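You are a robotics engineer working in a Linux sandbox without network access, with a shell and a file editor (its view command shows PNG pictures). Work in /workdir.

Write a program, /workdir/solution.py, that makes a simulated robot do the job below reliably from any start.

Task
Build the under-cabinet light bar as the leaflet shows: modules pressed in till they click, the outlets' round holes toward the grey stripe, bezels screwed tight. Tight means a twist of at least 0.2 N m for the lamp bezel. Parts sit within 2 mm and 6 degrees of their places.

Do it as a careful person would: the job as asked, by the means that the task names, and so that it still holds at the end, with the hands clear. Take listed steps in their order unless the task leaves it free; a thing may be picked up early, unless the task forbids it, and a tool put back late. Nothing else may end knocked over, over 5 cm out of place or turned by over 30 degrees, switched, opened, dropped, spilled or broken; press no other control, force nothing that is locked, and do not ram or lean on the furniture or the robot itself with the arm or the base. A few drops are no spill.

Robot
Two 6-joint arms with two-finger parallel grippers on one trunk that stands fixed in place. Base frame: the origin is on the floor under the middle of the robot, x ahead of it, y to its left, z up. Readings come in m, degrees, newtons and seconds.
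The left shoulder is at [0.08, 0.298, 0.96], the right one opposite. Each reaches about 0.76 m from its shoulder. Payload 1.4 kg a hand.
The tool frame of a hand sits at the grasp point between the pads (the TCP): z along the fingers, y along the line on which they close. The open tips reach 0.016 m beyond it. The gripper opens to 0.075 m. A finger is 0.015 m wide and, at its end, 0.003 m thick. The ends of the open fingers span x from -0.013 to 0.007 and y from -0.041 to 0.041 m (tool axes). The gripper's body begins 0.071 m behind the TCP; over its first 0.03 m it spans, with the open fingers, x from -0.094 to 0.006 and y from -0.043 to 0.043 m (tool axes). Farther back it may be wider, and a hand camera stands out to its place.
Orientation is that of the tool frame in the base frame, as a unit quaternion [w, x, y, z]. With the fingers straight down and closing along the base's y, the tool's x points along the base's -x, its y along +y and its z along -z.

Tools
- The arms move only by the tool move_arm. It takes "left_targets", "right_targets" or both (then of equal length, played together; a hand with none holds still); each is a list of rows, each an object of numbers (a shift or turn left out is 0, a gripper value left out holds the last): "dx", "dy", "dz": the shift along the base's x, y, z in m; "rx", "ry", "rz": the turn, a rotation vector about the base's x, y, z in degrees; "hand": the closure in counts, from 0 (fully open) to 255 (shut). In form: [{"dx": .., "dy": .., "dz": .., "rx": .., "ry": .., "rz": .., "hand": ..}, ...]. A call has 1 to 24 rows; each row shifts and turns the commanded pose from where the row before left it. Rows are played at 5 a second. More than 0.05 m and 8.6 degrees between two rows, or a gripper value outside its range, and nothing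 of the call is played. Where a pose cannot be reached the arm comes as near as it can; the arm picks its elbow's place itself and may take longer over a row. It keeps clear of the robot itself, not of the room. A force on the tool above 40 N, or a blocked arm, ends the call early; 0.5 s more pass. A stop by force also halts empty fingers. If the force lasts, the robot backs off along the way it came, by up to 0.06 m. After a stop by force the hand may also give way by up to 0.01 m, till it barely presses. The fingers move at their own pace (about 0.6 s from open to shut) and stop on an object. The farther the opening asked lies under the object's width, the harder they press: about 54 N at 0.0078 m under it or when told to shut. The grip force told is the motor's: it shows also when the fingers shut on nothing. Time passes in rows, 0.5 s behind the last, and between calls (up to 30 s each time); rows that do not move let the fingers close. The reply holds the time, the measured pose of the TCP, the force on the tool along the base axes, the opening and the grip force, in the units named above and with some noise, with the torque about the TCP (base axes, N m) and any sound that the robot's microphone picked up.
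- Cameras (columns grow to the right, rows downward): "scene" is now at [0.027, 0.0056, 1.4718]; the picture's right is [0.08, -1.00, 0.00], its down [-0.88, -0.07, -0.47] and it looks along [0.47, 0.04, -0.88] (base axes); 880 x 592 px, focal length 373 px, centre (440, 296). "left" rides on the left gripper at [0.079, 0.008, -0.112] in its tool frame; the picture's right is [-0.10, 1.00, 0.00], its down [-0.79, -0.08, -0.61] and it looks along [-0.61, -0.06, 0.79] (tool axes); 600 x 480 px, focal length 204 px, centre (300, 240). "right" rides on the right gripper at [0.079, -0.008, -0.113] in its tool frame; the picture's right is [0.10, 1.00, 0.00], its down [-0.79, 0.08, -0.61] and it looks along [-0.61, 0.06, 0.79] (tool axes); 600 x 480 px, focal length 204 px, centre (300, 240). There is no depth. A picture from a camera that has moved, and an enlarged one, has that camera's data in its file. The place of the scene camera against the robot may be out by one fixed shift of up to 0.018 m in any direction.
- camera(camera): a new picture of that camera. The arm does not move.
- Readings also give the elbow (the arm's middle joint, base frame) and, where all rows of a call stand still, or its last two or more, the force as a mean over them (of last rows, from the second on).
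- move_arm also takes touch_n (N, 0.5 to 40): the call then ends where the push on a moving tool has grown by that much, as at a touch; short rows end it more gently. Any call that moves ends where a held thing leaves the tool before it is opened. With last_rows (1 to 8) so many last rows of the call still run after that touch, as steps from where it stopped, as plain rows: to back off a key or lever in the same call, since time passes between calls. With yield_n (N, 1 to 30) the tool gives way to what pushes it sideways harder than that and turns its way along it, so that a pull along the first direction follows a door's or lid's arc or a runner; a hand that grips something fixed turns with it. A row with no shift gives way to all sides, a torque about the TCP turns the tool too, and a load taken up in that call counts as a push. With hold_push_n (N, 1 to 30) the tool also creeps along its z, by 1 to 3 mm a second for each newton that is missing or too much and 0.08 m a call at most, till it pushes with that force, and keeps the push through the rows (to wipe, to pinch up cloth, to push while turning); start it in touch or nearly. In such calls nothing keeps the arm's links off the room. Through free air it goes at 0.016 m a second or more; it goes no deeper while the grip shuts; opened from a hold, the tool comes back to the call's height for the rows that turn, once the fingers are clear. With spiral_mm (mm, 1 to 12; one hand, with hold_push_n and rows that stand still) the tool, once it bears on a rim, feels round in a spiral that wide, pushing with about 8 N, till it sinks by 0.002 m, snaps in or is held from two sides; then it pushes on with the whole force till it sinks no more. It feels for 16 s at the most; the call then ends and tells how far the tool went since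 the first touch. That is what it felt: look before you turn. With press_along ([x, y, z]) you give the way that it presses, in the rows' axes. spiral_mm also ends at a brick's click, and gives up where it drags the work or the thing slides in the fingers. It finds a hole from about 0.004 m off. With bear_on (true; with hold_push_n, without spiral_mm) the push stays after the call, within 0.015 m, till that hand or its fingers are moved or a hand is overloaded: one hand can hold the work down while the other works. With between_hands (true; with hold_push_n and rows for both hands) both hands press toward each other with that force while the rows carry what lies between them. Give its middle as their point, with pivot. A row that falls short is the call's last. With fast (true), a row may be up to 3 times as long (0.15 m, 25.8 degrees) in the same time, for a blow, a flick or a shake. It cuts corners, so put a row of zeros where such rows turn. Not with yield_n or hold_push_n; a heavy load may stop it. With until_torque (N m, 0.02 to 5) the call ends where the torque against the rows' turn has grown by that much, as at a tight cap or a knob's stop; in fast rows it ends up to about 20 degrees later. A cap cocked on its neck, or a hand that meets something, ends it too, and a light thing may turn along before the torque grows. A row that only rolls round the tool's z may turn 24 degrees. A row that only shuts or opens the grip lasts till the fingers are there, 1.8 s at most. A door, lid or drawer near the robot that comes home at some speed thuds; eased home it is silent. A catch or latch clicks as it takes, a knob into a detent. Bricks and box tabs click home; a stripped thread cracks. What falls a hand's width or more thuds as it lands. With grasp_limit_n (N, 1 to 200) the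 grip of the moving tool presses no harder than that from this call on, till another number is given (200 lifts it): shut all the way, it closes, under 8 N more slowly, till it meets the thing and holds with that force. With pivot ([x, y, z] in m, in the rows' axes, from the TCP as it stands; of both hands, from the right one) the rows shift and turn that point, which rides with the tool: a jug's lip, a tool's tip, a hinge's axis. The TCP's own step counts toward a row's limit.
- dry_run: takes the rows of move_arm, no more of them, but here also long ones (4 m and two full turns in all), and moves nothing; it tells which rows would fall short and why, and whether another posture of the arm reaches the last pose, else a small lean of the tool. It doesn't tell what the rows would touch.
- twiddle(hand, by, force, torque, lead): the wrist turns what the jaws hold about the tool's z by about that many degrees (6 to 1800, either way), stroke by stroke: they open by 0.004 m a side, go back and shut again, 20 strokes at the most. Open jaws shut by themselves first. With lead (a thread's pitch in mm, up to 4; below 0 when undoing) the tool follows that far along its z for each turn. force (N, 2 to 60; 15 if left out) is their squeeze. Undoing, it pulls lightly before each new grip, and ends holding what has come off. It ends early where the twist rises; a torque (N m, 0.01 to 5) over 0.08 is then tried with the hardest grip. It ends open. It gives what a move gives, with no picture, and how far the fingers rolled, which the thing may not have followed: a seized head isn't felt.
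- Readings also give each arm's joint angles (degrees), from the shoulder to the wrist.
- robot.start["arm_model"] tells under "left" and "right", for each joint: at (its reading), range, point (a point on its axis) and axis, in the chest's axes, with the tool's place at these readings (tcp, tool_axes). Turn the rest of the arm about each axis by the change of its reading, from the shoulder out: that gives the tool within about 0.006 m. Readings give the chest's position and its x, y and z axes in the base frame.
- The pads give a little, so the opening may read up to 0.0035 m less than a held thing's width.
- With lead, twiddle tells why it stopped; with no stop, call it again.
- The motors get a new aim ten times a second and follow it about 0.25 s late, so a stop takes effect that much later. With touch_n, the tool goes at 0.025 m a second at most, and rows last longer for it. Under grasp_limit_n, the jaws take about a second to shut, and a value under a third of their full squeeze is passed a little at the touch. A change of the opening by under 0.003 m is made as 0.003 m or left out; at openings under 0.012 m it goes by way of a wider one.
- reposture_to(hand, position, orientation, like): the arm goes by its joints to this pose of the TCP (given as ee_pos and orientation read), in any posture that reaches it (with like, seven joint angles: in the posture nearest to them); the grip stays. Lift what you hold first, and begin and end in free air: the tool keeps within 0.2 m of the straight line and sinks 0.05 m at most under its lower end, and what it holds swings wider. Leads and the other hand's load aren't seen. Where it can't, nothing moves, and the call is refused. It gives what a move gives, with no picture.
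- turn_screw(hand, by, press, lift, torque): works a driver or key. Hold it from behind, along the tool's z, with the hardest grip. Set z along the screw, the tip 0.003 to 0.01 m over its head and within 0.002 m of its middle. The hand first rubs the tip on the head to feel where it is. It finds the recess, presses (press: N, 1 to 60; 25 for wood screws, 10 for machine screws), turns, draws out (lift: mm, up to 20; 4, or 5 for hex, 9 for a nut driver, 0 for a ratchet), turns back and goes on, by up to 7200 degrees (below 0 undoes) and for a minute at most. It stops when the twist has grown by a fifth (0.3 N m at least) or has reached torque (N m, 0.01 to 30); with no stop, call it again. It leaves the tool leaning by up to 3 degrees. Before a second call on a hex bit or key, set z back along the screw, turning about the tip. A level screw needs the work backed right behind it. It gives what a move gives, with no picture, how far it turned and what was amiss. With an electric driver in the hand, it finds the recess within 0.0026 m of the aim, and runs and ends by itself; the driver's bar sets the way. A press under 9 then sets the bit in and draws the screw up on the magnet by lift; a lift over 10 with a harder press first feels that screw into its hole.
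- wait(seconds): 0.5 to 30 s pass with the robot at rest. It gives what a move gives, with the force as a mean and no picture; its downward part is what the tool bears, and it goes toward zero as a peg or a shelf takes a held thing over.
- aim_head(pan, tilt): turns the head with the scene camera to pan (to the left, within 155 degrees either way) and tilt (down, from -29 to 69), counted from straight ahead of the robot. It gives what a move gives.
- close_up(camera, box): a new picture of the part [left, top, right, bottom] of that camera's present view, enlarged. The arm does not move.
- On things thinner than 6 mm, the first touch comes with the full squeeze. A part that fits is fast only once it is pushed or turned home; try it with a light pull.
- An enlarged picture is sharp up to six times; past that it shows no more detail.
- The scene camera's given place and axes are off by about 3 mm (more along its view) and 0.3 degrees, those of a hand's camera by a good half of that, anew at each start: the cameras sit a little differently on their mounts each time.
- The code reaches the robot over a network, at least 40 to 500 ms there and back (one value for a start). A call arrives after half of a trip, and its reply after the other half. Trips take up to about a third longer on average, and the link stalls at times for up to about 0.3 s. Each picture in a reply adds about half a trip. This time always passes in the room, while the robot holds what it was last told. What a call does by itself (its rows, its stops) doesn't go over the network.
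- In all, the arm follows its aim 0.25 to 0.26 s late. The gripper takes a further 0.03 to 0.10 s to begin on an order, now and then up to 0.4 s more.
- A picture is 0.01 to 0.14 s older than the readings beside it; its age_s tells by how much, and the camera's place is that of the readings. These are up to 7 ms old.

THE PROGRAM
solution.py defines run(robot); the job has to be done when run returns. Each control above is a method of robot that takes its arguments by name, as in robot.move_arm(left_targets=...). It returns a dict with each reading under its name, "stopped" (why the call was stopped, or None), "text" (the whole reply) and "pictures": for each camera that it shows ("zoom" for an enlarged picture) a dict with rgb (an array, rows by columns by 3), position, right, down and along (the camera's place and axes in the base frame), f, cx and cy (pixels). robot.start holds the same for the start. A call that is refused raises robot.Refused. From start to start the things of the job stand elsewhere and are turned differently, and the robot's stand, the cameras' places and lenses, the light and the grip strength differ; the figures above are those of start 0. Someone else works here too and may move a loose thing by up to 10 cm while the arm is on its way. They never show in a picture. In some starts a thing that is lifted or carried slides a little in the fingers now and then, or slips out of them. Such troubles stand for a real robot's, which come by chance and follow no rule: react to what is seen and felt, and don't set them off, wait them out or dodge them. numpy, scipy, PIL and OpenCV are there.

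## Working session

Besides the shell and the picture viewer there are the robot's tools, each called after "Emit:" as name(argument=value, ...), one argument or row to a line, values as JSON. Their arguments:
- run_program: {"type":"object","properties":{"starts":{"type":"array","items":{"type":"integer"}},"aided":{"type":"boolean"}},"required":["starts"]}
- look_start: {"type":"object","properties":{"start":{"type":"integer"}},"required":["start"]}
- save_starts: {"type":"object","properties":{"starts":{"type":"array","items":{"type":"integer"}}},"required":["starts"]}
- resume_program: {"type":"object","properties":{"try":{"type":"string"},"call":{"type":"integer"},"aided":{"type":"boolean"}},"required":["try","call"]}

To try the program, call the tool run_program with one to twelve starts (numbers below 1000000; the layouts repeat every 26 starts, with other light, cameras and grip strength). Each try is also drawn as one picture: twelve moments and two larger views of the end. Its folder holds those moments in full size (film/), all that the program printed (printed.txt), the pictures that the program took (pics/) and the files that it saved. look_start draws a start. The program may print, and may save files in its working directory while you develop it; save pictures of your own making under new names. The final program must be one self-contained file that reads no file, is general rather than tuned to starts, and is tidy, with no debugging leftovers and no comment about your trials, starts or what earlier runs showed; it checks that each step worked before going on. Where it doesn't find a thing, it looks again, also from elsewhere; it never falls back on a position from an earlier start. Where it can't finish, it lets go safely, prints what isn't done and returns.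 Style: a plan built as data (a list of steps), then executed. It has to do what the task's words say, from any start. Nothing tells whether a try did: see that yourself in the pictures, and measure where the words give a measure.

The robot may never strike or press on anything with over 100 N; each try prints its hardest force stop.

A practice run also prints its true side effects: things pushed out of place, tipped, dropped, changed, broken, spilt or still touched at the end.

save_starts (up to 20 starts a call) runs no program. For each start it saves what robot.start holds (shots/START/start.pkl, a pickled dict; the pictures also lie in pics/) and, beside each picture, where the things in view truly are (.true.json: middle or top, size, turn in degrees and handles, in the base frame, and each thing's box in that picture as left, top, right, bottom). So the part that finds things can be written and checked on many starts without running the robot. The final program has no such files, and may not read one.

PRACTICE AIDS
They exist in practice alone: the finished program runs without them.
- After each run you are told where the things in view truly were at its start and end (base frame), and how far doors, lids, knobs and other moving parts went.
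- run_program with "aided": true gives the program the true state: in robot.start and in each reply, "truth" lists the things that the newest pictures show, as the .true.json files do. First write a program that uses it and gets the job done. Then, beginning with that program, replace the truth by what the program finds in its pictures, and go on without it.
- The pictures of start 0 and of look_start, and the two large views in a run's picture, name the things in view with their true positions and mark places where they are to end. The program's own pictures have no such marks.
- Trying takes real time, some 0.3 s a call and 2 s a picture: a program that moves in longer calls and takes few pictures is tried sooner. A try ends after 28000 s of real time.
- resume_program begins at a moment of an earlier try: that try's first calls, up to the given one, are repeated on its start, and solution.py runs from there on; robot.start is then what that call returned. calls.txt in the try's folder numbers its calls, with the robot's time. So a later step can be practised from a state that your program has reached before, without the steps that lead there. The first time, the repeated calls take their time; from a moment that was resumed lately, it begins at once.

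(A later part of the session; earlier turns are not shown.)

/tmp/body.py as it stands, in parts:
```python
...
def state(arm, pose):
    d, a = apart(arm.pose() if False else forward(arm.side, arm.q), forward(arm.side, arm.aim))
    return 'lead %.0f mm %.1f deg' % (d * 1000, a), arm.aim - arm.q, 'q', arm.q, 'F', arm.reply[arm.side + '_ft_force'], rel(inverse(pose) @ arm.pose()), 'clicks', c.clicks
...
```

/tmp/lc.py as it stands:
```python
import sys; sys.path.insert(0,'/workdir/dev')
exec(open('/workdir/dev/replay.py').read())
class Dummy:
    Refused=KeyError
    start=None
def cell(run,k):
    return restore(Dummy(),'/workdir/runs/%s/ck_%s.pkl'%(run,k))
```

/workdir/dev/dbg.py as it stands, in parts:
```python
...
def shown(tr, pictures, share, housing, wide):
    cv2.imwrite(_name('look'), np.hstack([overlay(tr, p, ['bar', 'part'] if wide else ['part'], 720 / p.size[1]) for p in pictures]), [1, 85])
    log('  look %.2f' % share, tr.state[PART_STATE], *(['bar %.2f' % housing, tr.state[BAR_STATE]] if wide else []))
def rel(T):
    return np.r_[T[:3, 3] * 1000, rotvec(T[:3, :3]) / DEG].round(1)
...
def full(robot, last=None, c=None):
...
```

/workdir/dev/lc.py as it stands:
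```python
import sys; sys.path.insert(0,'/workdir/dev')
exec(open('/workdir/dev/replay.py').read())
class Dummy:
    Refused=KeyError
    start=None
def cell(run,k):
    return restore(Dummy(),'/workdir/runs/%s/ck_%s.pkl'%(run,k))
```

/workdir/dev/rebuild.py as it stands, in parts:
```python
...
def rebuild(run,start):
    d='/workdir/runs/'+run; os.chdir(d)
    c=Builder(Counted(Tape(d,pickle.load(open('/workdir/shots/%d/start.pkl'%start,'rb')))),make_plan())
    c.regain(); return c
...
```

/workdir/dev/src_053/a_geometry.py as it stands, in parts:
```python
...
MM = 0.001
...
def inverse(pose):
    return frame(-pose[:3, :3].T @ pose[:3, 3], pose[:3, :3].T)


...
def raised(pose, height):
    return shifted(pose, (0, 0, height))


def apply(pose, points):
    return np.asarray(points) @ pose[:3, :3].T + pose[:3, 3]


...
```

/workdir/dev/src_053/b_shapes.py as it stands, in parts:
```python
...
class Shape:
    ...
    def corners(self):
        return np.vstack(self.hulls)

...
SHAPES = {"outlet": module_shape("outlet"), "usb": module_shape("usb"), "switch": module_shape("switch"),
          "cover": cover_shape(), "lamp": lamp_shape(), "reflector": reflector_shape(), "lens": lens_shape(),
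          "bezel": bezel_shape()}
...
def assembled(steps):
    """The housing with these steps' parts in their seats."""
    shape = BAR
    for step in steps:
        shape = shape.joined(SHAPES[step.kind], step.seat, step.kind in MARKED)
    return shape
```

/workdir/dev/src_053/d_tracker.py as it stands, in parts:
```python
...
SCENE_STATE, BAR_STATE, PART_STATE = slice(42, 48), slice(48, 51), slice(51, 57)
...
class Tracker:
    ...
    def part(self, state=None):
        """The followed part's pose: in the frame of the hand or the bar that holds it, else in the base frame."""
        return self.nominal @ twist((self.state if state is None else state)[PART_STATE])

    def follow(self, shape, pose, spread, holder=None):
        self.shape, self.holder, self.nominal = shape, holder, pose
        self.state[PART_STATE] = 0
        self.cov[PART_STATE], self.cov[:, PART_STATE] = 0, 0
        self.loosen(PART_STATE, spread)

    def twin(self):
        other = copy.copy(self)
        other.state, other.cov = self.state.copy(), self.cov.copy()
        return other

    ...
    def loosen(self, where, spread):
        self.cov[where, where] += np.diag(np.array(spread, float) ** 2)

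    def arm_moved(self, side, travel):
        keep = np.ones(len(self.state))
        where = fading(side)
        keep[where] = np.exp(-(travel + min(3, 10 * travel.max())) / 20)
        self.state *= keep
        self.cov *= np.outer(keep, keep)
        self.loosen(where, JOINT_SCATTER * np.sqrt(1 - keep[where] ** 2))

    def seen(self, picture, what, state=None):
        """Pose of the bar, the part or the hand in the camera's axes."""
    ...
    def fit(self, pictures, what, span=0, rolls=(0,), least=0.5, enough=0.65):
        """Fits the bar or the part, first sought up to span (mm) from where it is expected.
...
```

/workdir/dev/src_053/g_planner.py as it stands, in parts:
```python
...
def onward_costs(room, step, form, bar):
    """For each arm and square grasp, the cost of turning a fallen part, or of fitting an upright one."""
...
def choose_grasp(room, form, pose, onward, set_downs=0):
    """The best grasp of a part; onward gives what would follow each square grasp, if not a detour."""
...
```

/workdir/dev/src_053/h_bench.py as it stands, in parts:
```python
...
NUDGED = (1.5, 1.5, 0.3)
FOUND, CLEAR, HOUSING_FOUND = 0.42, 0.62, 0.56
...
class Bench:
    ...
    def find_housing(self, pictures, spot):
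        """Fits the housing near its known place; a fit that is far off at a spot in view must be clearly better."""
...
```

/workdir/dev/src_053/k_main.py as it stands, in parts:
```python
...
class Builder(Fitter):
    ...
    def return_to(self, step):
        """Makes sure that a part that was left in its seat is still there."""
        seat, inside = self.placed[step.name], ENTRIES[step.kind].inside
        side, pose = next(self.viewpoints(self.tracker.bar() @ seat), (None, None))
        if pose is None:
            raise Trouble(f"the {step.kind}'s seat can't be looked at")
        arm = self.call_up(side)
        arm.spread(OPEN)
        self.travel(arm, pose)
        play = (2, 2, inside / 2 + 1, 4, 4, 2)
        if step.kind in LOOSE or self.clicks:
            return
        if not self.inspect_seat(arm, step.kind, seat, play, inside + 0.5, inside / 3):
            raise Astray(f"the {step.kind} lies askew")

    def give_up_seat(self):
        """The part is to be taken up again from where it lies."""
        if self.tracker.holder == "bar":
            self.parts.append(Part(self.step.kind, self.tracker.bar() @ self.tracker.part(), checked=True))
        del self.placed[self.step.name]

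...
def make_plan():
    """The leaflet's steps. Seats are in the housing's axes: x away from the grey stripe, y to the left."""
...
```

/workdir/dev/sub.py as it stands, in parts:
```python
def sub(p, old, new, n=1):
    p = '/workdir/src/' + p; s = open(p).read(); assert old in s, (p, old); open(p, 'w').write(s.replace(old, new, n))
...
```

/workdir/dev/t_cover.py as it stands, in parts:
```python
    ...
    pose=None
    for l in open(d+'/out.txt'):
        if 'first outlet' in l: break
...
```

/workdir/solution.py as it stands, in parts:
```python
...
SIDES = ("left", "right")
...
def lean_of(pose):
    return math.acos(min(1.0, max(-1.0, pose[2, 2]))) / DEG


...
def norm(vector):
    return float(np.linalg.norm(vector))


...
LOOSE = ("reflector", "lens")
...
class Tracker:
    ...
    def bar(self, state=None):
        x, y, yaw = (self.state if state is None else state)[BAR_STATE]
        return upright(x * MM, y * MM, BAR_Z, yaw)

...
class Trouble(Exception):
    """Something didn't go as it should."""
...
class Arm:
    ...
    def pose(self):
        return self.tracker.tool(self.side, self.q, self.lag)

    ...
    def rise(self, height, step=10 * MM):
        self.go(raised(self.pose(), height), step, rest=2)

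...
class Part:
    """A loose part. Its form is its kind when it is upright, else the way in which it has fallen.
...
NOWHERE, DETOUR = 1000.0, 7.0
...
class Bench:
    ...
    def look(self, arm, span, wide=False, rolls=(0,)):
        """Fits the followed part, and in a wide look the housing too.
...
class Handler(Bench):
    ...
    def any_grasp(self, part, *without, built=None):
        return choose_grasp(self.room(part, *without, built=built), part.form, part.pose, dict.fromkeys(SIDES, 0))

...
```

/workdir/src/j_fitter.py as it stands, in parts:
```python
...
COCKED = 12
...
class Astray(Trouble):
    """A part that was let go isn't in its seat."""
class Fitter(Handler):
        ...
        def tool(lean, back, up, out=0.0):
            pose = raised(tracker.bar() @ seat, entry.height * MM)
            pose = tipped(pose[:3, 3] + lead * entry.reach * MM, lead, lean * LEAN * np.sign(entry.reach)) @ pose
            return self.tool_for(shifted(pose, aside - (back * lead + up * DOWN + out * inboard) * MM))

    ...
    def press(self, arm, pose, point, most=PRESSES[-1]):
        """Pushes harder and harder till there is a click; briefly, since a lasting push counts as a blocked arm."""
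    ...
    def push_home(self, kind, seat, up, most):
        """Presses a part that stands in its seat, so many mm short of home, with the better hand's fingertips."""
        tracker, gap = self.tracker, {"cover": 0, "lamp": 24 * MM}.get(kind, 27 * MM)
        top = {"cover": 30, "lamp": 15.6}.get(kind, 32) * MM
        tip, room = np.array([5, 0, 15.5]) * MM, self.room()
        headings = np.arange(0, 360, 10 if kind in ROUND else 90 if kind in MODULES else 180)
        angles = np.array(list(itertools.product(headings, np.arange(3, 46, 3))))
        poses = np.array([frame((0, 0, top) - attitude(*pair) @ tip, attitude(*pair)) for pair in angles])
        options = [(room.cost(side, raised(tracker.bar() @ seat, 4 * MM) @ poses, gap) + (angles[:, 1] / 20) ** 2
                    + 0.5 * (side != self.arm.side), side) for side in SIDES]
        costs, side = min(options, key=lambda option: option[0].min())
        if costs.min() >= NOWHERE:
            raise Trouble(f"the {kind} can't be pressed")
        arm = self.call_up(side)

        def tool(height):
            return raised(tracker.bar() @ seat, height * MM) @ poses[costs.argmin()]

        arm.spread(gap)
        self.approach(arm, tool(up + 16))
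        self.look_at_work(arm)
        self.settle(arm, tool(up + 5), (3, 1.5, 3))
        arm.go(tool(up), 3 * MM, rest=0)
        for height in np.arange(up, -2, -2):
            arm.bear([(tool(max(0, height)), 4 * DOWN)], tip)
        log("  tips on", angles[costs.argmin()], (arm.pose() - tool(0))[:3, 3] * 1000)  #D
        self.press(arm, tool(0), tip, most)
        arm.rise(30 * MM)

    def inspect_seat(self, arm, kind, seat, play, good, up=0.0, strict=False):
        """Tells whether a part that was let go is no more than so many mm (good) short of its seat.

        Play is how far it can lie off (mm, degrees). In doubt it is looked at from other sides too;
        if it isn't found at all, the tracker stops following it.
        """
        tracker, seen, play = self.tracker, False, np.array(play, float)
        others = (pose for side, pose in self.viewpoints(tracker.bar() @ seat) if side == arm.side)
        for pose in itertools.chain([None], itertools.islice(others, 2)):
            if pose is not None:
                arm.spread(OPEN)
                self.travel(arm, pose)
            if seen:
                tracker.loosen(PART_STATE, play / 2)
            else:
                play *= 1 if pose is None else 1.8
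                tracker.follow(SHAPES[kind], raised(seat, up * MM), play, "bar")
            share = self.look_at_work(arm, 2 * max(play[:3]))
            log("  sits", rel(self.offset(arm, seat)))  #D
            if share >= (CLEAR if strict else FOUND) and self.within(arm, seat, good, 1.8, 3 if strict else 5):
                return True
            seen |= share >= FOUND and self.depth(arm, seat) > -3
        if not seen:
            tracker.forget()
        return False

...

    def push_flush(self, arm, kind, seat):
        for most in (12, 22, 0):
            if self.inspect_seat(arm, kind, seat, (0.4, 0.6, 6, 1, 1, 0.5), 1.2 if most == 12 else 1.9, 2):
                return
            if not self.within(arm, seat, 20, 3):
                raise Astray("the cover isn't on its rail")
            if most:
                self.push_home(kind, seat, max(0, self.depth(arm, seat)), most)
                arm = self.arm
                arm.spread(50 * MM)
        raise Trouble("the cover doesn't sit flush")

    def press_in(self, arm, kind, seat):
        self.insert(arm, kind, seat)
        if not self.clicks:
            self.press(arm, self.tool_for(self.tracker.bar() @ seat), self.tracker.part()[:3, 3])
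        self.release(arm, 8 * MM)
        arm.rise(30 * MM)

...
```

View /tmp/s.png

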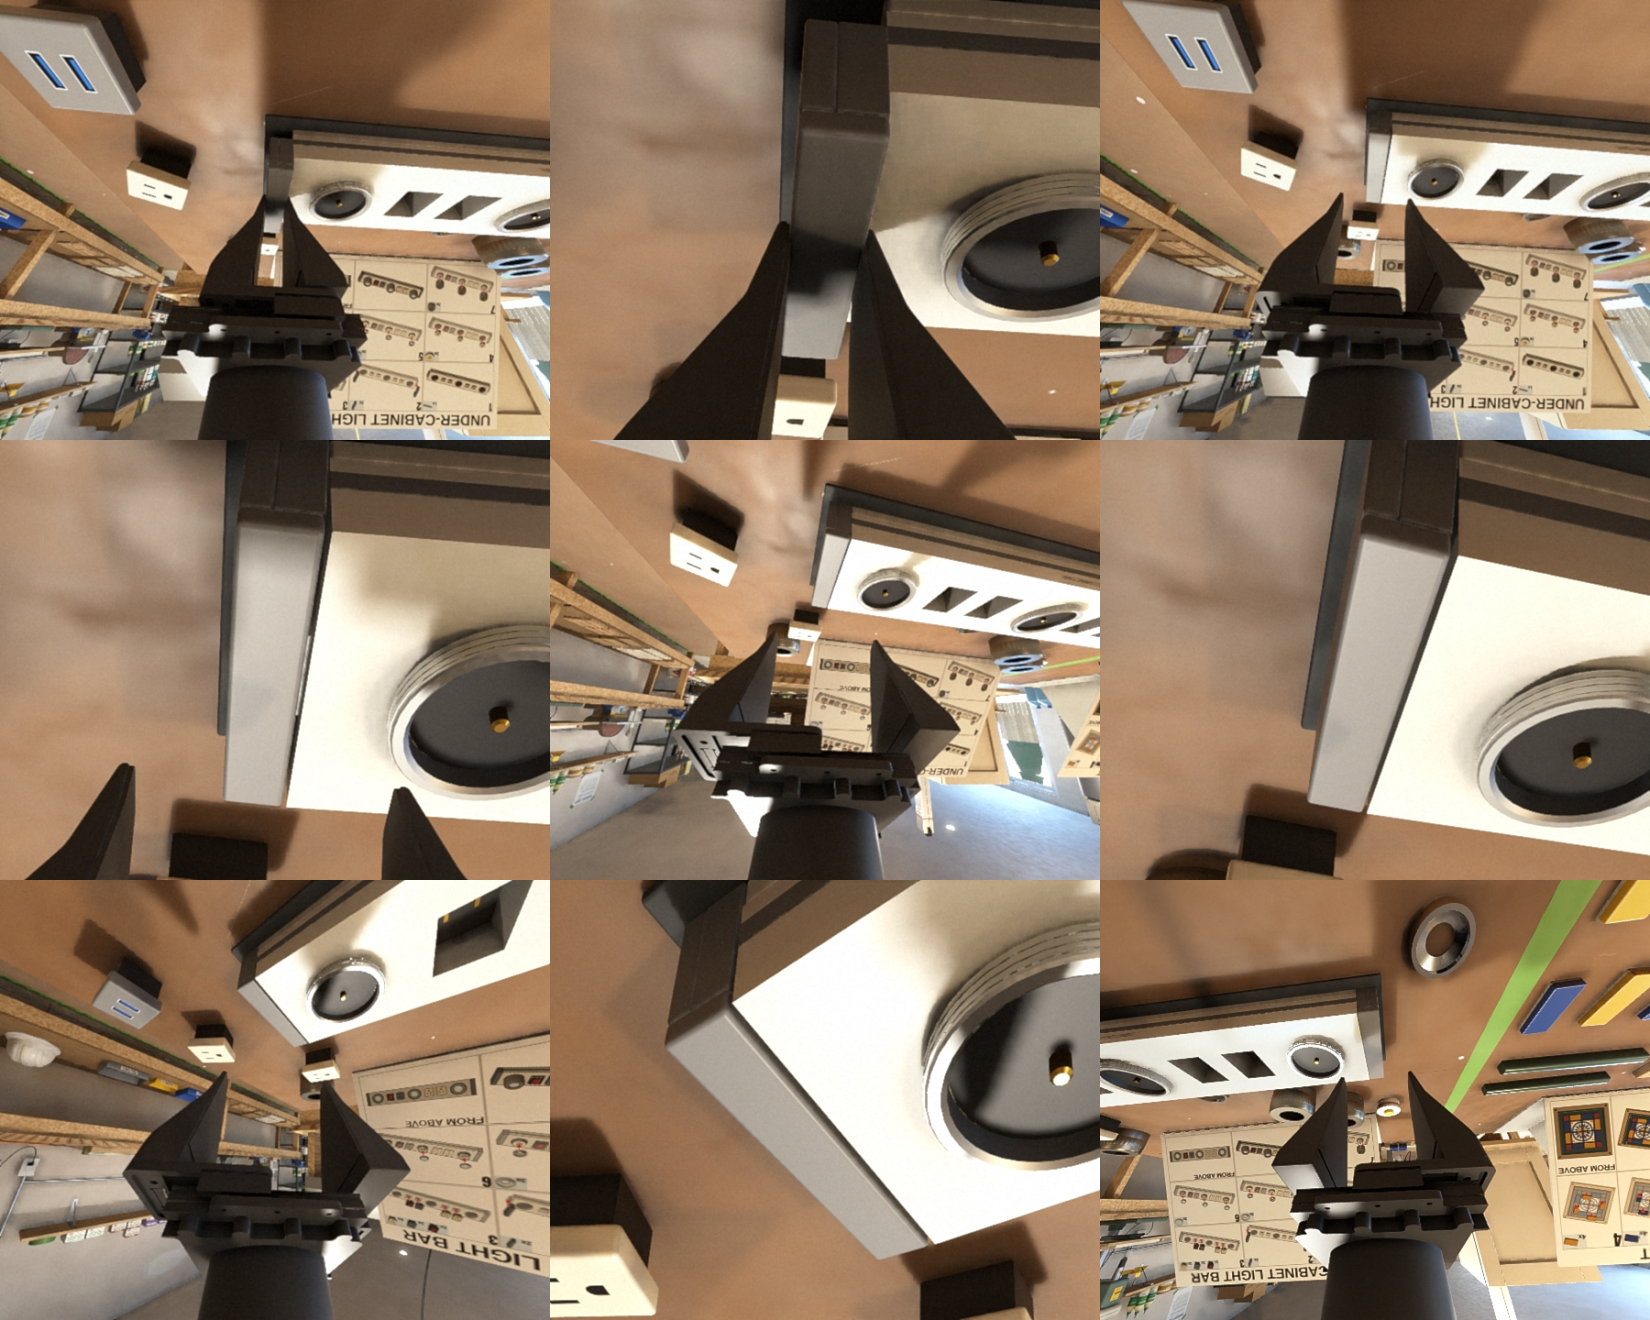

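```bash
cd /workdir; sed -n 183,200p src/b_shapes.py; cat > /tmp/rp.py <<'EOF'
exec(open('/workdir/dev/rebuild.py').read().split("if __name__")[0])
d='/workdir/runs/054_start667'
c=rebuild('054_start667',667)
pickle.dump(c.tracker,open('/tmp/tr667.pkl','wb'))
EOF
cat > /tmp/rp2.py <<'EOF'
exec(open('/workdir/dev/rebuild.py').read().split("if __name__")[0])
d='/workdir/runs/054_start667'; os.chdir(d)
c=cell('054_start667',0); tr=c.tracker
plan=make_plan(); tr.built=assembled(plan[:1]); seat=plan[1].seat
print(tr.state[BAR_STATE])
play=np.array((0.4,0.6,6,1,1,0.5)); seen=False
for k,(call,gap) in enumerate(((277,50),(283,75),(287,75))):
    ps=[pic(d,n,'right',tr,np.zeros(6),gap*MM) for n in (call,call+1)]
    tr.arm_moved('right',np.full(6,10.))
    if seen: tr.loosen(PART_STATE,play/2)
    else:
        play*=1 if k==0 else 1.8
        tr.follow(SHAPES['cover'],raised(seat,2*MM),play,'bar')
    tr.loosen(BAR_STATE,NUDGED)
    h=c.find_housing(ps,apply(tr.seen(ps[0],'part'),tr.shape.corners.mean(0)))
    s=tr.fit(ps[-1:],'part',2*max(play[:3]),least=FOUND)
    print(call,'bar %.2f part %.2f'%(h,s),rel(inverse(seat)@tr.part()),tr.state[BAR_STATE])
    c.robot.n=call if hasattr(c.robot,'n') else 0
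    shown(tr,ps,s,h,True)
    seen|=s>=FOUND
EOF
python /tmp/rp.py 2>&1 | tail -5; python /tmp/rp2.py 2>&1 | tail -20; ls runs/054_start667/fits | tail; grep -n "def shown" -A22 dev/dbg.py; for f in runs/04[2349]_*/out.txt runs/051_*/out.txt; do awk -v F=$f '/=====/{s=$3" "$4} /look/{l=$3" bar "$(NF-3)} /sits/{ if (s ~ /end/) print F, s, l, $0}' $f; done | sed 's#runs/##; s#/out.txt##' | cut -c1-120
```

```text
def cover_shape():
    """The slot opens toward -y."""
    shape = Shape()
    shape.block(40.05, 7.75, 0.2, 29.9, fillet=0.65, bottom=0)
    shape.line((-40, 7.75, 0.2), (40, 7.75, 0.2))
    for x in (-1, 1):
        shape.line((40 * x, -7.75, 0.2), (40 * x, 7.75, 0.2))
        shape.line((40 * x, -7.75, 0.2), (12.75 * x, -7.75, 0.2))
    shape.samples[abs(shape.samples[:, 4]) > 0.5, 11] = 3
    return shape


def lamp_shape():
    shape = Shape()
    shape.cone(19.4, 0, 19.4, 15.6)
    shape.cone(8.5, 15.6, 7.2, 20.6)
  23   ** 
  23 calibrated {'left': np.int64(6), 'right': np.int64(6)} [575.  -30.8  -0.2] [ 4.1 -7.8 -1.8  0.1  0.  -0. ]
  30 head: bar 0.94 0.94 [575.  -30.9  -0.2] [575.  -30.9  -0.2]
  30 survey 19 cover(487,53) cover(394,-359) outlet(691,-265) outlet(580,-350) usb(498,-353) switch(428,-268) lamp(432,164) lamp(344,116) lamp(769,245) reflector(431,11) reflector(511,243) reflector(673,-27) lens(327,-65) lens(457,-74) lens(422,-163) bezel(773,-336) bezel(712,51) bezel(712,135)
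  30 CKPT 0 t=0
[575.  -30.9  -0.2]
277 bar 0.93 part 0.75 [-0.1  1.  -5.3  0.3 -0.4 -0.2] [574.6 -30.1  -0.3]
 277   look 0.75 [-0.1  1.  -7.3  0.3 -0.4 -0.2] bar 0.93 [574.6 -30.1  -0.3]
283 bar 0.96 part 0.61 [-0.3  1.2  0.  -0.5 -0.5  0.1] [574.5 -31.7  -0.3]
 283   look 0.61 [-0.3  1.2 -2.  -0.5 -0.5  0.1] bar 0.96 [574.5 -31.7  -0.3]
287 bar 0.81 part 0.64 [-0.3  0.5 -0.4  0.4  0.2 -0. ] [574.5 -29.8  -0.2]
 287   look 0.64 [-0.3  0.5 -2.4  0.4  0.2 -0. ] bar 0.81 [574.5 -29.8  -0.2]
0030_survey.jpg
0277_look.jpg
0283_look.jpg
0287_look.jpg
16:def shown(tr, pictures, share, housing, wide):
17-    cv2.imwrite(_name('look'), np.hstack([overlay(tr, p, ['bar', 'part'] if wide else ['part'], 720 / p.size[1]) for p in pictures]), [1, 85])
18-    log('  look %.2f' % share, tr.state[PART_STATE], *(['bar %.2f' % housing, tr.state[BAR_STATE]] if wide else []))
19-def rel(T):
20-    return np.r_[T[:3, 3] * 1000, rotvec(T[:3, :3]) / DEG].round(1)
21-class Counted:
22-    def __init__(self, robot, n=0): self.__dict__.update(robot=robot, n=n, time=0); _dev['robot'] = self
23-    def __getattr__(self, k):
24-        v = getattr(self.robot, k)
25-        if not callable(v) or k == 'Refused': return v
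26-        def call(**a):
27-            self.__dict__['n'] += 1
28-            r = v(**a); self.__dict__['time'] = r.get('time_s', self.time)
29-            for l in r['text'].split('\n'):
30-                if k == 'move_arm' and not l.startswith(('left_', 'right_', 'left joints', 'right joints', 'chest', 'head', 'time_s', 'truth', 'stops so far')): log('  **', l[:260])
31-            return r
32-        return call
33-def ckpt(cell, name):
34-    r = cell.robot
35-    for a in cell.arms.values(): a.reply = {k: v for k, v in a.reply.items() if k != 'pictures'}
36-    state = dict(n=r.n, start=r.start, tracker=dict(cell.tracker.__dict__), arms={s: {k: v for k, v in a.__dict__.items() if k not in ('robot', 'tracker')} for s, a in cell.arms.items()},
37-                 cell={k: v for k, v in cell.__dict__.items() if k not in ('robot', 'tracker', 'arms', 'arm', 'plan', 'step', 'setbacks') and not callable(v)}, side=cell.arm.side, step=cell.step.name)
38-    class P(pickle.Pickler):
042_start62 left end 0.91 bar 0.87  357   sits [-0.4  0.3  0.7  0.8  0.  -0.1]
042_start62 right end 0.90 bar [576.6  411   sits [-0.2 -0.1  0.6  0.4 -0.2 -0. ]
042_start63 left end 0.85 bar 0.85   82   sits [-0.3 -0.3  0.9  0.5  0.5 -0.1]
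042_start63 right end 0.75 bar 0.93  143   sits [ 0.   0.1 -4.3  1.1  0.3  0. ]
042_start63 right end 0.88 bar 0.96  149   sits [-0.7  0.1 -0.5  0.7  0.3 -0.1]
042_start83 left end 0.71 bar 0.87  116   sits [-0.4  0.3 -0.1  1.8 -2.   0. ]
042_start83 right end 0.84 bar 0.96  200   sits [-0.2 -0.7  0.1 -1.4  0.1 -0.1]
042_start90 left end 0.66 bar 0.85  107   sits [-0.1  1.3  0.7 -0.4  0.2 -0. ]
042_start90 right end 0.83 bar 0.91  193   sits [ 0.2  0.7  0.3  1.1 -0.  -0.4]
043_start13 left end 0.65 bar [575.3   81   sits [-0.3  1.8  0.2  1.  -0.2  0.1]
043_start13 left end 0.74 bar 0.83   87   sits [-0.5  1.8  0.3  0.5  0.  -0. ]
043_start13 left end 0.63 bar 0.96   91   sits [-0.   1.1 -0.   1.4  0.3  0.1]
043_start14 left end 0.64 bar 0.86  139   sits [-0.1  0.5 -0.4  2.3 -0.2 -0. ]
043_start14 right end 0.69 bar 0.89  246   sits [ 0.   0.5  4.   0.  -0.   0.1]
043_start14 right end 0.75 bar 0.96  252   sits [ 0.5  0.7  1.1  0.8 -0.9 -0.1]
043_start15 left end 0.67 bar [525.4  138   sits [-0.3  1.3  0.7  3.3  0.3 -0. ]
043_start15 right end 0.72 bar 0.91  197   sits [ 0.1  0.2 -2.5  0.9  0.7 -0. ]
043_start16 left end 0.57 bar 0.87  323   sits [-0.2  1.7  0.7  3.4 -0.3  0. ]
043_start16 right end 0.91 bar [524.1  399   sits [-0.3 -0.7 -0.2 -1.3  0.2 -0.1]
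044_start17 left end 0.65 bar 0.85  282   sits [-0.2  1.4  0.5  2.6 -0.1  0. ]
044_start17 right end 0.80 bar 0.95  324   sits [ 0.1 -0.2  0.1  0.   0.1  0.1]
044_start18 left end 0.65 bar 0.82   62   sits [-0.2  0.4  0.8  1.7  0.4  0. ]
044_start18 right end 0.81 bar [525.5  106   sits [-0.   0.7  0.7  1.1 -0.5 -0. ]
044_start19 left end 0.60 bar 0.87  102   sits [-0.1  0.7  0.9  2.7  0.3  0.1]
044_start19 right end 0.82 bar [524.8  138   sits [ 0.1 -0.4  0.5 -0.6 -0.3  0.2]
044_start39 left end 0.65 bar [576.1  108   sits [-0.2  0.8  0.1  1.9 -0.1  0.3]
044_start39 right end 0.80 bar 0.97  223   sits [ 0.1 -0.1  0.2  0.1  0.   0.1]
049_start24 left end 0.66 bar 0.87   65   sits [-0.1  0.3  0.5  1.9  0.2  0.1]
049_start24 right end 0.72 bar 0.90  107   sits [ 0.4  1.1  5.2  1.4  1.7 -0.2]
049_start24 right end 0.69 bar 0.96  113   sits [ 0.5  0.8  5.  -0.7  2.7 -0.5]
049_start24 right end 0.64 bar 0.85  117   sits [ 0.3  1.1 -0.4 -1.3  0.2 -0.4]
049_start25 left end 0.71 bar [574.5  111   sits [ 0.1  1.2  0.5  0.7  0.2 -0.1]
049_start25 right end 0.88 bar 0.94  149   sits [ 0.1 -0.6 -0.  -1.5  0.1 -0. ]
049_start73 left end 0.84 bar [627.2  273   sits [-0.   0.3  3.4  0.  -2.3  0.2]
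049_start73 left end 0.83 bar 0.88  279   sits [-0.1  0.3  3.  -0.6 -2.6  0.3]
049_start73 left end 0.74 bar 0.92  283   sits [-0.4 -0.1  0.3  0.3 -0.8  0.5]
049_start73 right end 0.86 bar 0.94  357   sits [ 0.2  0.2  1.1  0.4 -0.7  0. ]
049_start87 left end 0.75 bar [575.1   66   sits [-0.2  0.6  0.   1.4 -0.1 -0.1]
049_start87 right end 0.72 bar [575.1  104   sits [-0.   0.8  3.7  1.   0.9 -0.1]
049_start87 right end 0.55 bar 0.95  110   sits [ 0.2  1.3 -0.2 -0.   2.4 -0.5]
051_start31 left end 0.68 bar 0.86  109   sits [-0.3  0.5  0.9  2.  -1.6  0.4]
051_start31 right end 0.85 bar 0.94  172   sits [-0.3 -0.1 -0.1  0.   0.2  0. ]
051_start43 left end 0.74 bar 0.84  240   sits [-0.5  0.8 -0.6  1.1 -2.6 -0.2]
051_start43 right end 0.74 bar 0.96  273   sits [-0.2 -0.7 -0.3 -1.   0.3  0.2]
051_start65 left end 0.58 bar 0.85  154   sits [-0.4  0.6  0.9  2.9 -1.9  0.1]
051_start65 right end 0.73 bar 0.95  216   sits [ 0.6  0.2  5.  -1.1  2.1 -0.3]
051_start65 right end 0.67 bar 0.92  222   sits [ 0.6  0.1 -0.4 -1.5  3.  -0.8]
051_start99 left end 0.69 bar 0.83  264   sits [-0.2  0.6  0.1  1.3 -0.1  0.1]
051_start99 right end 0.80 bar 0.92  402   sits [ 0.2  0.9  0.5  1.8 -0.4 -0.1]
```

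Emit:
save_starts(
  starts=[667],
)

```text
shots/667: start.pkl, pics/000_scene.true.json, pics/000_right.true.json, pics/000_left.true.json
```

```bash
cd /workdir; cat > /tmp/rp3.py <<'EOF'
exec(open('/workdir/dev/rebuild.py').read().split("if __name__")[0])
plan=make_plan()
for run,ck,which,side,calls in (('054_start667',0,1,'right',((277,50),(283,75),(287,75))),('054_start667',0,0,'left',((243,50),)),
     ('049_start24',1,1,'right',((106,50),(112,75),(116,75))),('051_start65',1,1,'right',((215,50),(221,75))),('049_start73',0,0,'left',((272,50),(278,75),(282,75))),('049_start87',1,1,'right',((103,50),(109,75)))):
    d='/workdir/runs/'+run; os.chdir('/tmp')
    c=cell(run,ck); tr=c.tracker; tr.built=assembled(plan[:which]); seat=plan[which].seat
    for call,gap in calls:
        try: ps=[pic(d,n,side,tr,np.zeros(6),gap*MM) for n in (call,call+1)]
        except Exception as e: print(run,call,'?',e); continue
        tr.arm_moved(side,np.full(6,10.)); tr.follow(SHAPES['cover'],seat,np.ones(6),'bar'); tr.loosen(BAR_STATE,(3,3,1))
        h=tr.fit(ps,'bar',14,least=.5); out=[]
        for z in (-5,-3,0,3,5):
            p=tr.twin(); p.follow(SHAPES['cover'],raised(seat,z*MM),(0.4,0.8,0.3,1,0.5,0.5),'bar')
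            s=p.fit(ps[-1:],'part',0,least=0.1); o=rel(inverse(seat)@p.part()); out.append('%.2f(y%.1f z%.1f)'%(s,o[1],o[2]))
        p=tr.twin(); p.follow(SHAPES['cover'],raised(seat,2*MM),(0.4,0.6,6,1,1,0.5),'bar'); s=p.fit(ps[-1:],'part',12,least=0.1)
        print(run,call,'bar %.2f'%h,*out,'| loose %.2f z%.1f'%(s,rel(inverse(seat)@p.part())[2]))
EOF
timeout 100 python /tmp/rp3.py 2>&1 | tail -20
```

```text
054_start667 277 bar 0.93 0.68(y0.8 z-5.0) 0.64(y4.6 z-2.4) 0.59(y4.6 z0.1) 0.58(y0.8 z2.1) 0.61(y0.8 z5.3) | loose 0.75 z-5.3
054_start667 283 bar 0.96 0.65(y-2.2 z-5.0) 0.55(y4.5 z-1.7) 0.61(y-1.6 z0.1) 0.59(y-1.4 z1.7) 0.54(y-1.2 z5.0) | loose 0.70 z0.2
054_start667 287 bar 0.79 0.50(y2.3 z-4.3) 0.52(y1.4 z-2.4) 0.63(y-0.0 z0.1) 0.71(y0.1 z2.8) 0.54(y-1.1 z4.4) | loose 0.65 z0.2
054_start667 243 bar 0.86 0.73(y0.5 z-4.9) 0.63(y0.5 z-1.8) 0.76(y0.3 z0.1) 0.81(y0.4 z1.9) 0.72(y0.5 z4.1) | loose 0.75 z0.1
049_start24 106 bar 0.90 0.48(y1.4 z-4.9) 0.53(y1.4 z-2.5) 0.60(y1.3 z-0.1) 0.56(y1.2 z3.0) 0.61(y1.1 z5.0) | loose 0.72 z5.2
049_start24 112 bar 0.96 0.74(y-1.9 z-5.1) 0.61(y-1.6 z-1.7) 0.63(y-1.4 z-0.0) 0.58(y-1.2 z2.9) 0.59(y-1.0 z4.9) | loose 0.85 z-0.8
049_start24 116 bar 0.85 0.48(y1.3 z-4.8) 0.54(y1.9 z-2.5) 0.58(y0.4 z-0.2) 0.69(y0.2 z3.1) 0.70(y-0.8 z4.8) | loose 0.76 z-33.3
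051_start65 215 bar 0.95 0.67(y0.1 z-5.0) 0.59(y4.5 z-2.3) 0.66(y0.2 z0.1) 0.65(y0.1 z2.0) 0.58(y0.3 z4.9) | loose 0.73 z5.0
051_start65 221 bar 0.92 0.59(y-1.3 z-5.1) 0.59(y-0.3 z-2.5) 0.62(y-0.2 z0.1) 0.66(y0.6 z1.8) 0.66(y1.2 z4.8) | loose 0.72 z-0.1
049_start73 272 bar 0.85 0.78(y0.3 z-4.8) 0.71(y0.3 z-1.5) 0.73(y0.3 z0.0) 0.67(y0.4 z3.4) 0.67(y0.4 z4.5) | loose 0.84 z3.4
049_start73 278 bar 0.88 0.69(y-0.5 z-3.4) 0.67(y-0.3 z-1.6) 0.68(y-0.1 z-0.1) 0.93(y0.0 z1.6) 0.78(y0.2 z2.6) | loose 0.88 z0.3
049_start73 282 bar 0.93 0.57(y-3.4 z-4.4) 0.70(y-2.3 z-2.4) 0.85(y-0.6 z-0.4) 0.62(y1.3 z2.5) 0.59(y2.6 z4.5) | loose 0.86 z-0.6
049_start87 103 bar 0.96 0.58(y4.5 z-4.5) 0.58(y4.5 z-2.2) 0.61(y0.7 z0.5) 0.71(y0.8 z2.3) 0.70(y0.9 z4.4) | loose 0.73 z3.7
049_start87 109 bar 0.94 0.58(y-1.2 z-4.9) 0.64(y-0.7 z-3.3) 0.55(y-0.3 z0.4) 0.70(y0.4 z2.1) 0.71(y0.9 z4.4) | loose 0.64 z-0.2
```

```bash
cd /workdir; grep -h "tips on" runs/0[2-5]*/out.txt | tail -12; cat > /tmp/fix4.py <<'EOF'
exec(open('dev/sub.py').read())
s=open('src/j_fitter.py').read()
a=s.index("    def push_flush"); b=s.index("    def press_in")
s=s[:a]+'''    def push_flush(self, arm, kind, seat):
        """A cover that doesn't look flush is pressed down, and its height is felt."""
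        if self.inspect_seat(arm, kind, seat, (0.4, 0.6, 6, 1, 1, 0.5), 1.2, 2):
            return
        offset, depth = self.offset(arm, seat), self.depth(arm, seat)
        if self.tracker.shape is None or norm(offset[:2, 3]) > 6 * MM or depth > 20 or lean_of(offset) > COCKED:
            raise Astray("the cover isn't on its rail")
        if not any(self.push_home(kind, seat, max(0, depth) + 3, most) < 2.5 for most in (12, 22)):
            raise Trouble("the cover doesn't sit flush")

'''+s[b:]
open('src/j_fitter.py','w').write(s)
sub('j_fitter.py', '''        """Presses a part that stands in its seat, so many mm short of home, with the better hand's fingertips."""
''', '''        """Presses a part that stands in its seat, so many mm short of home, with the better hand's fingertips.

        Returns how many mm short of home it then feels.
        """
''')
sub('j_fitter.py', '''        self.press(arm, tool(0), tip, most)
        arm.rise(30 * MM)
''', '''        self.press(arm, tool(0), tip, most)
        short = (apply(arm.pose(), tip) - apply(tool(0), tip))[2] / MM
        arm.rise(30 * MM)
        return short
''')
sub('j_fitter.py', "self.depth(arm, seat) > -3\n", 'self.depth(arm, seat) > (-8 if kind == "cover" else -3)\n')
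sub('k_main.py', "        if step.kind in LOOSE or self.clicks:\n", '        if step.kind in ("cover", *LOOSE) or self.clicks:\n')
sub('k_main.py', '''        """The part is to be taken up again from where it lies."""
        if self.tracker.holder == "bar":
            self.parts.append(Part(self.step.kind, self.tracker.bar() @ self.tracker.part(), checked=True))
''', '''        """The part is to be taken up again from where it lies; if no hand can do so, it gets another look."""
        if self.tracker.holder == "bar":
            part = Part(self.step.kind, self.tracker.bar() @ self.tracker.part(), checked=True)
            if self.any_grasp(part).cost >= NOWHERE:
                return
            self.parts.append(part)
''')
EOF
python /tmp/fix4.py; cat > /tmp/chk.py <<'EOF'
exec(open('/workdir/dev/rebuild.py').read().split("if __name__")[0])
os.chdir('/tmp')
for run in ('054_start667','051_start99','051_start31'):
  for which in (0,1):
    c = cell(run, 0)
    for p in c.parts: p.first_seen, p.sighted = p.middle, False
    tr, step = c.tracker, c.plan[which]; c.step=step; tr.built=assembled(c.plan[:which]); c.parts=[p for p in c.parts if p.kind!='cover']
    c.arm=c.arms[SIDES[which]]
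    for arm in c.arms.values():
        def play(rows, may_stop=False, arm=arm, **o):
            arm.q = arm.aim - arm.lag*arm.friction; return True
        arm.play = play; arm.reply={arm.side+'_ft_force':0}; arm.clicks=0
    c.look_at_work = lambda *a, **k: 1
    def insp(arm, kind, seat, *a, **k):
        tr.follow(SHAPES[kind], raised(seat,-5*MM), np.ones(6), 'bar'); return False
    c.inspect_seat = insp
    log=lambda *a: None
    try: c.push_flush(c.arm,'cover',step.seat); r='ok'
    except Trouble as t: r=t
    c.placed[step.name]=step.seat; c.give_up_seat(); print(run, which, r, c.placed.keys())
EOF
python /tmp/chk.py 2>&1 | tail -12; python dev/build.py; awk 'length>120' solution.py; python -c "import solution"
```

```text
 852   tips on [180  45] [ 1.9 -1.   5.4]
 887   tips on [180  45] [2.5 0.  4.3]
 923   tips on [180  45] [3.3 0.4 4.2]
 957   tips on [180  45] [2.6 0.9 4.1]
 992   tips on [180  45] [2.5 0.4 4.4]
 103   tips on [180  45] [-1.2  0.6  0. ]
 167   tips on [180  45] [ 0.9 -0.9 -0.8]
 126   tips on [180  36] [-0.7  0.1  4.4]
 103   tips on [180  45] [1.1 1.2 1.6]
 300   tips on [180  18] [ 0.1 -0.5  3.5]
 450   tips on [180  21] [-2.1  0.4  2.9]
 872   tips on [ 0 24] [ 0.6 -1.6  4. ]
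054_start667 0 ok dict_keys([])
054_start667 1 ok dict_keys([])
051_start99 0 ok dict_keys([])
051_start99 1 ok dict_keys([])
051_start31 0 ok dict_keys([])
051_start31 1 ok dict_keys([])
2852 lines
```

```bash
cd /workdir; cat >> /tmp/chk.py <<'EOF'
    for z in (-5,0,4):
        p=Part('cover', tr.bar()@raised(step.seat,z*MM), checked=True); c.parts=[q for q in c.parts if q.kind!='cover']
        room=c.room(); print('   ',z, c.any_grasp(p)[:5], choose_grasp(room,'cover',p.pose,onward_costs(room,step,'cover',tr.bar())).cost)
EOF
python /tmp/chk.py 2>&1 | tail -8 | cut -c1-200; grep -n "def choose_grasp" -A32 src/g_planner.py
```

```text
051_start31 0 ok dict_keys([])
    -5 (np.float64(22.56857991426297), 'left', 0.075, np.float64(315.0), np.float64(45.0)) 22.56857991426297
    0 (np.float64(12.335047949135166), 'left', 0.075, np.float64(322.5), np.float64(18.0)) 12.335047949135166
    4 (np.float64(10.9120100346564), 'left', 0.075, np.float64(315.0), np.float64(21.0)) 10.9120100346564
051_start31 1 ok dict_keys([])
    -5 (np.float64(22.827448928879278), 'right', 0.075, np.float64(232.5), np.float64(45.0)) 22.827448928879278
    0 (np.float64(12.494246097321605), 'right', 0.075, np.float64(210.0), np.float64(18.0)) 12.494246097321605
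    4 (np.float64(11.061924340333736), 'right', 0.075, np.float64(225.0), np.float64(21.0)) 11.061924340333736
290:def choose_grasp(room, form, pose, onward, set_downs=0):
291-    """The best grasp of a part; onward gives what would follow each square grasp, if not a detour."""
292-    angles, poses = square_grasps(form)
293-    openings = [(OPENING[form] * MM, 0), ((OPENING[form] - 7) * MM, 2.5)]
294-    found, easiest, detour = [], NOWHERE, detour_cost(form, onward, set_downs)
295-    for side, (opening, narrow) in itertools.product(SIDES, openings):
296-        cost = room.cost(side, pose @ poses, opening) + narrow
297-        easiest = min(easiest, cost.min())
298-        cost += np.minimum(onward[side], detour + (angles[:, 1] / 30) ** 2)
299-        found.append(Grasp(cost.min(), side, opening, *angles[cost.argmin()]))
300-    if easiest > 4:
301-        angles, poses, price = skewed_grasps(form)
302-        for side, (opening, narrow) in itertools.product(SIDES, openings if form in ROUND else [(OPEN, 0)]):
303-            cost = room.cost(side, pose @ poses, opening) + narrow + price + detour + (angles[:, 1] / 30) ** 2
304-            found.append(Grasp(cost.min(), side, opening, *angles[cost.argmin()]))
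305-    return min(found)
306-
307-
308-def choose_spot(room, bar, side, form, held, onward, lean):
309-    """Where and how turned to set a held part down, so that it can be taken up and fitted.
310-
311-    The part may lean by so many degrees, to let the fingers point down more steeply.
312-    """
313-    _, poses = square_grasps(form)
314-    usable = {arm: onward[arm] < NOWHERE for arm in SIDES}
315-    corners, tipping = SHAPES[form].corners, tipped(np.zeros(3), unit(held[2, :3] * (1, 1, 0) + 1e-9), lean)
316-    landing = raised(tipping, max(0, -apply(tipping, corners)[:, 2].min()))
317-    tool = landing @ inverse(held)
318-    tool = raised(tool, max(0, 1.5 * MM - apply(tool, finger_points(OPENING[form] * MM))[:, 2].min()))
319-    best = (3 * NOWHERE, None)
320-    for x, y, free in room.open_spots(bar, 14):
321-        places = np.array([upright(x, y, TABLE_Z, yaw) for yaw in range(0, 360, 10)])
322-        cost = room.cost(side, places @ tool, OPENING[form] * MM)
```

```bash
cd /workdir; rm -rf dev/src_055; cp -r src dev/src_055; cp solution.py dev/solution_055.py
```

```text
(no output)
```

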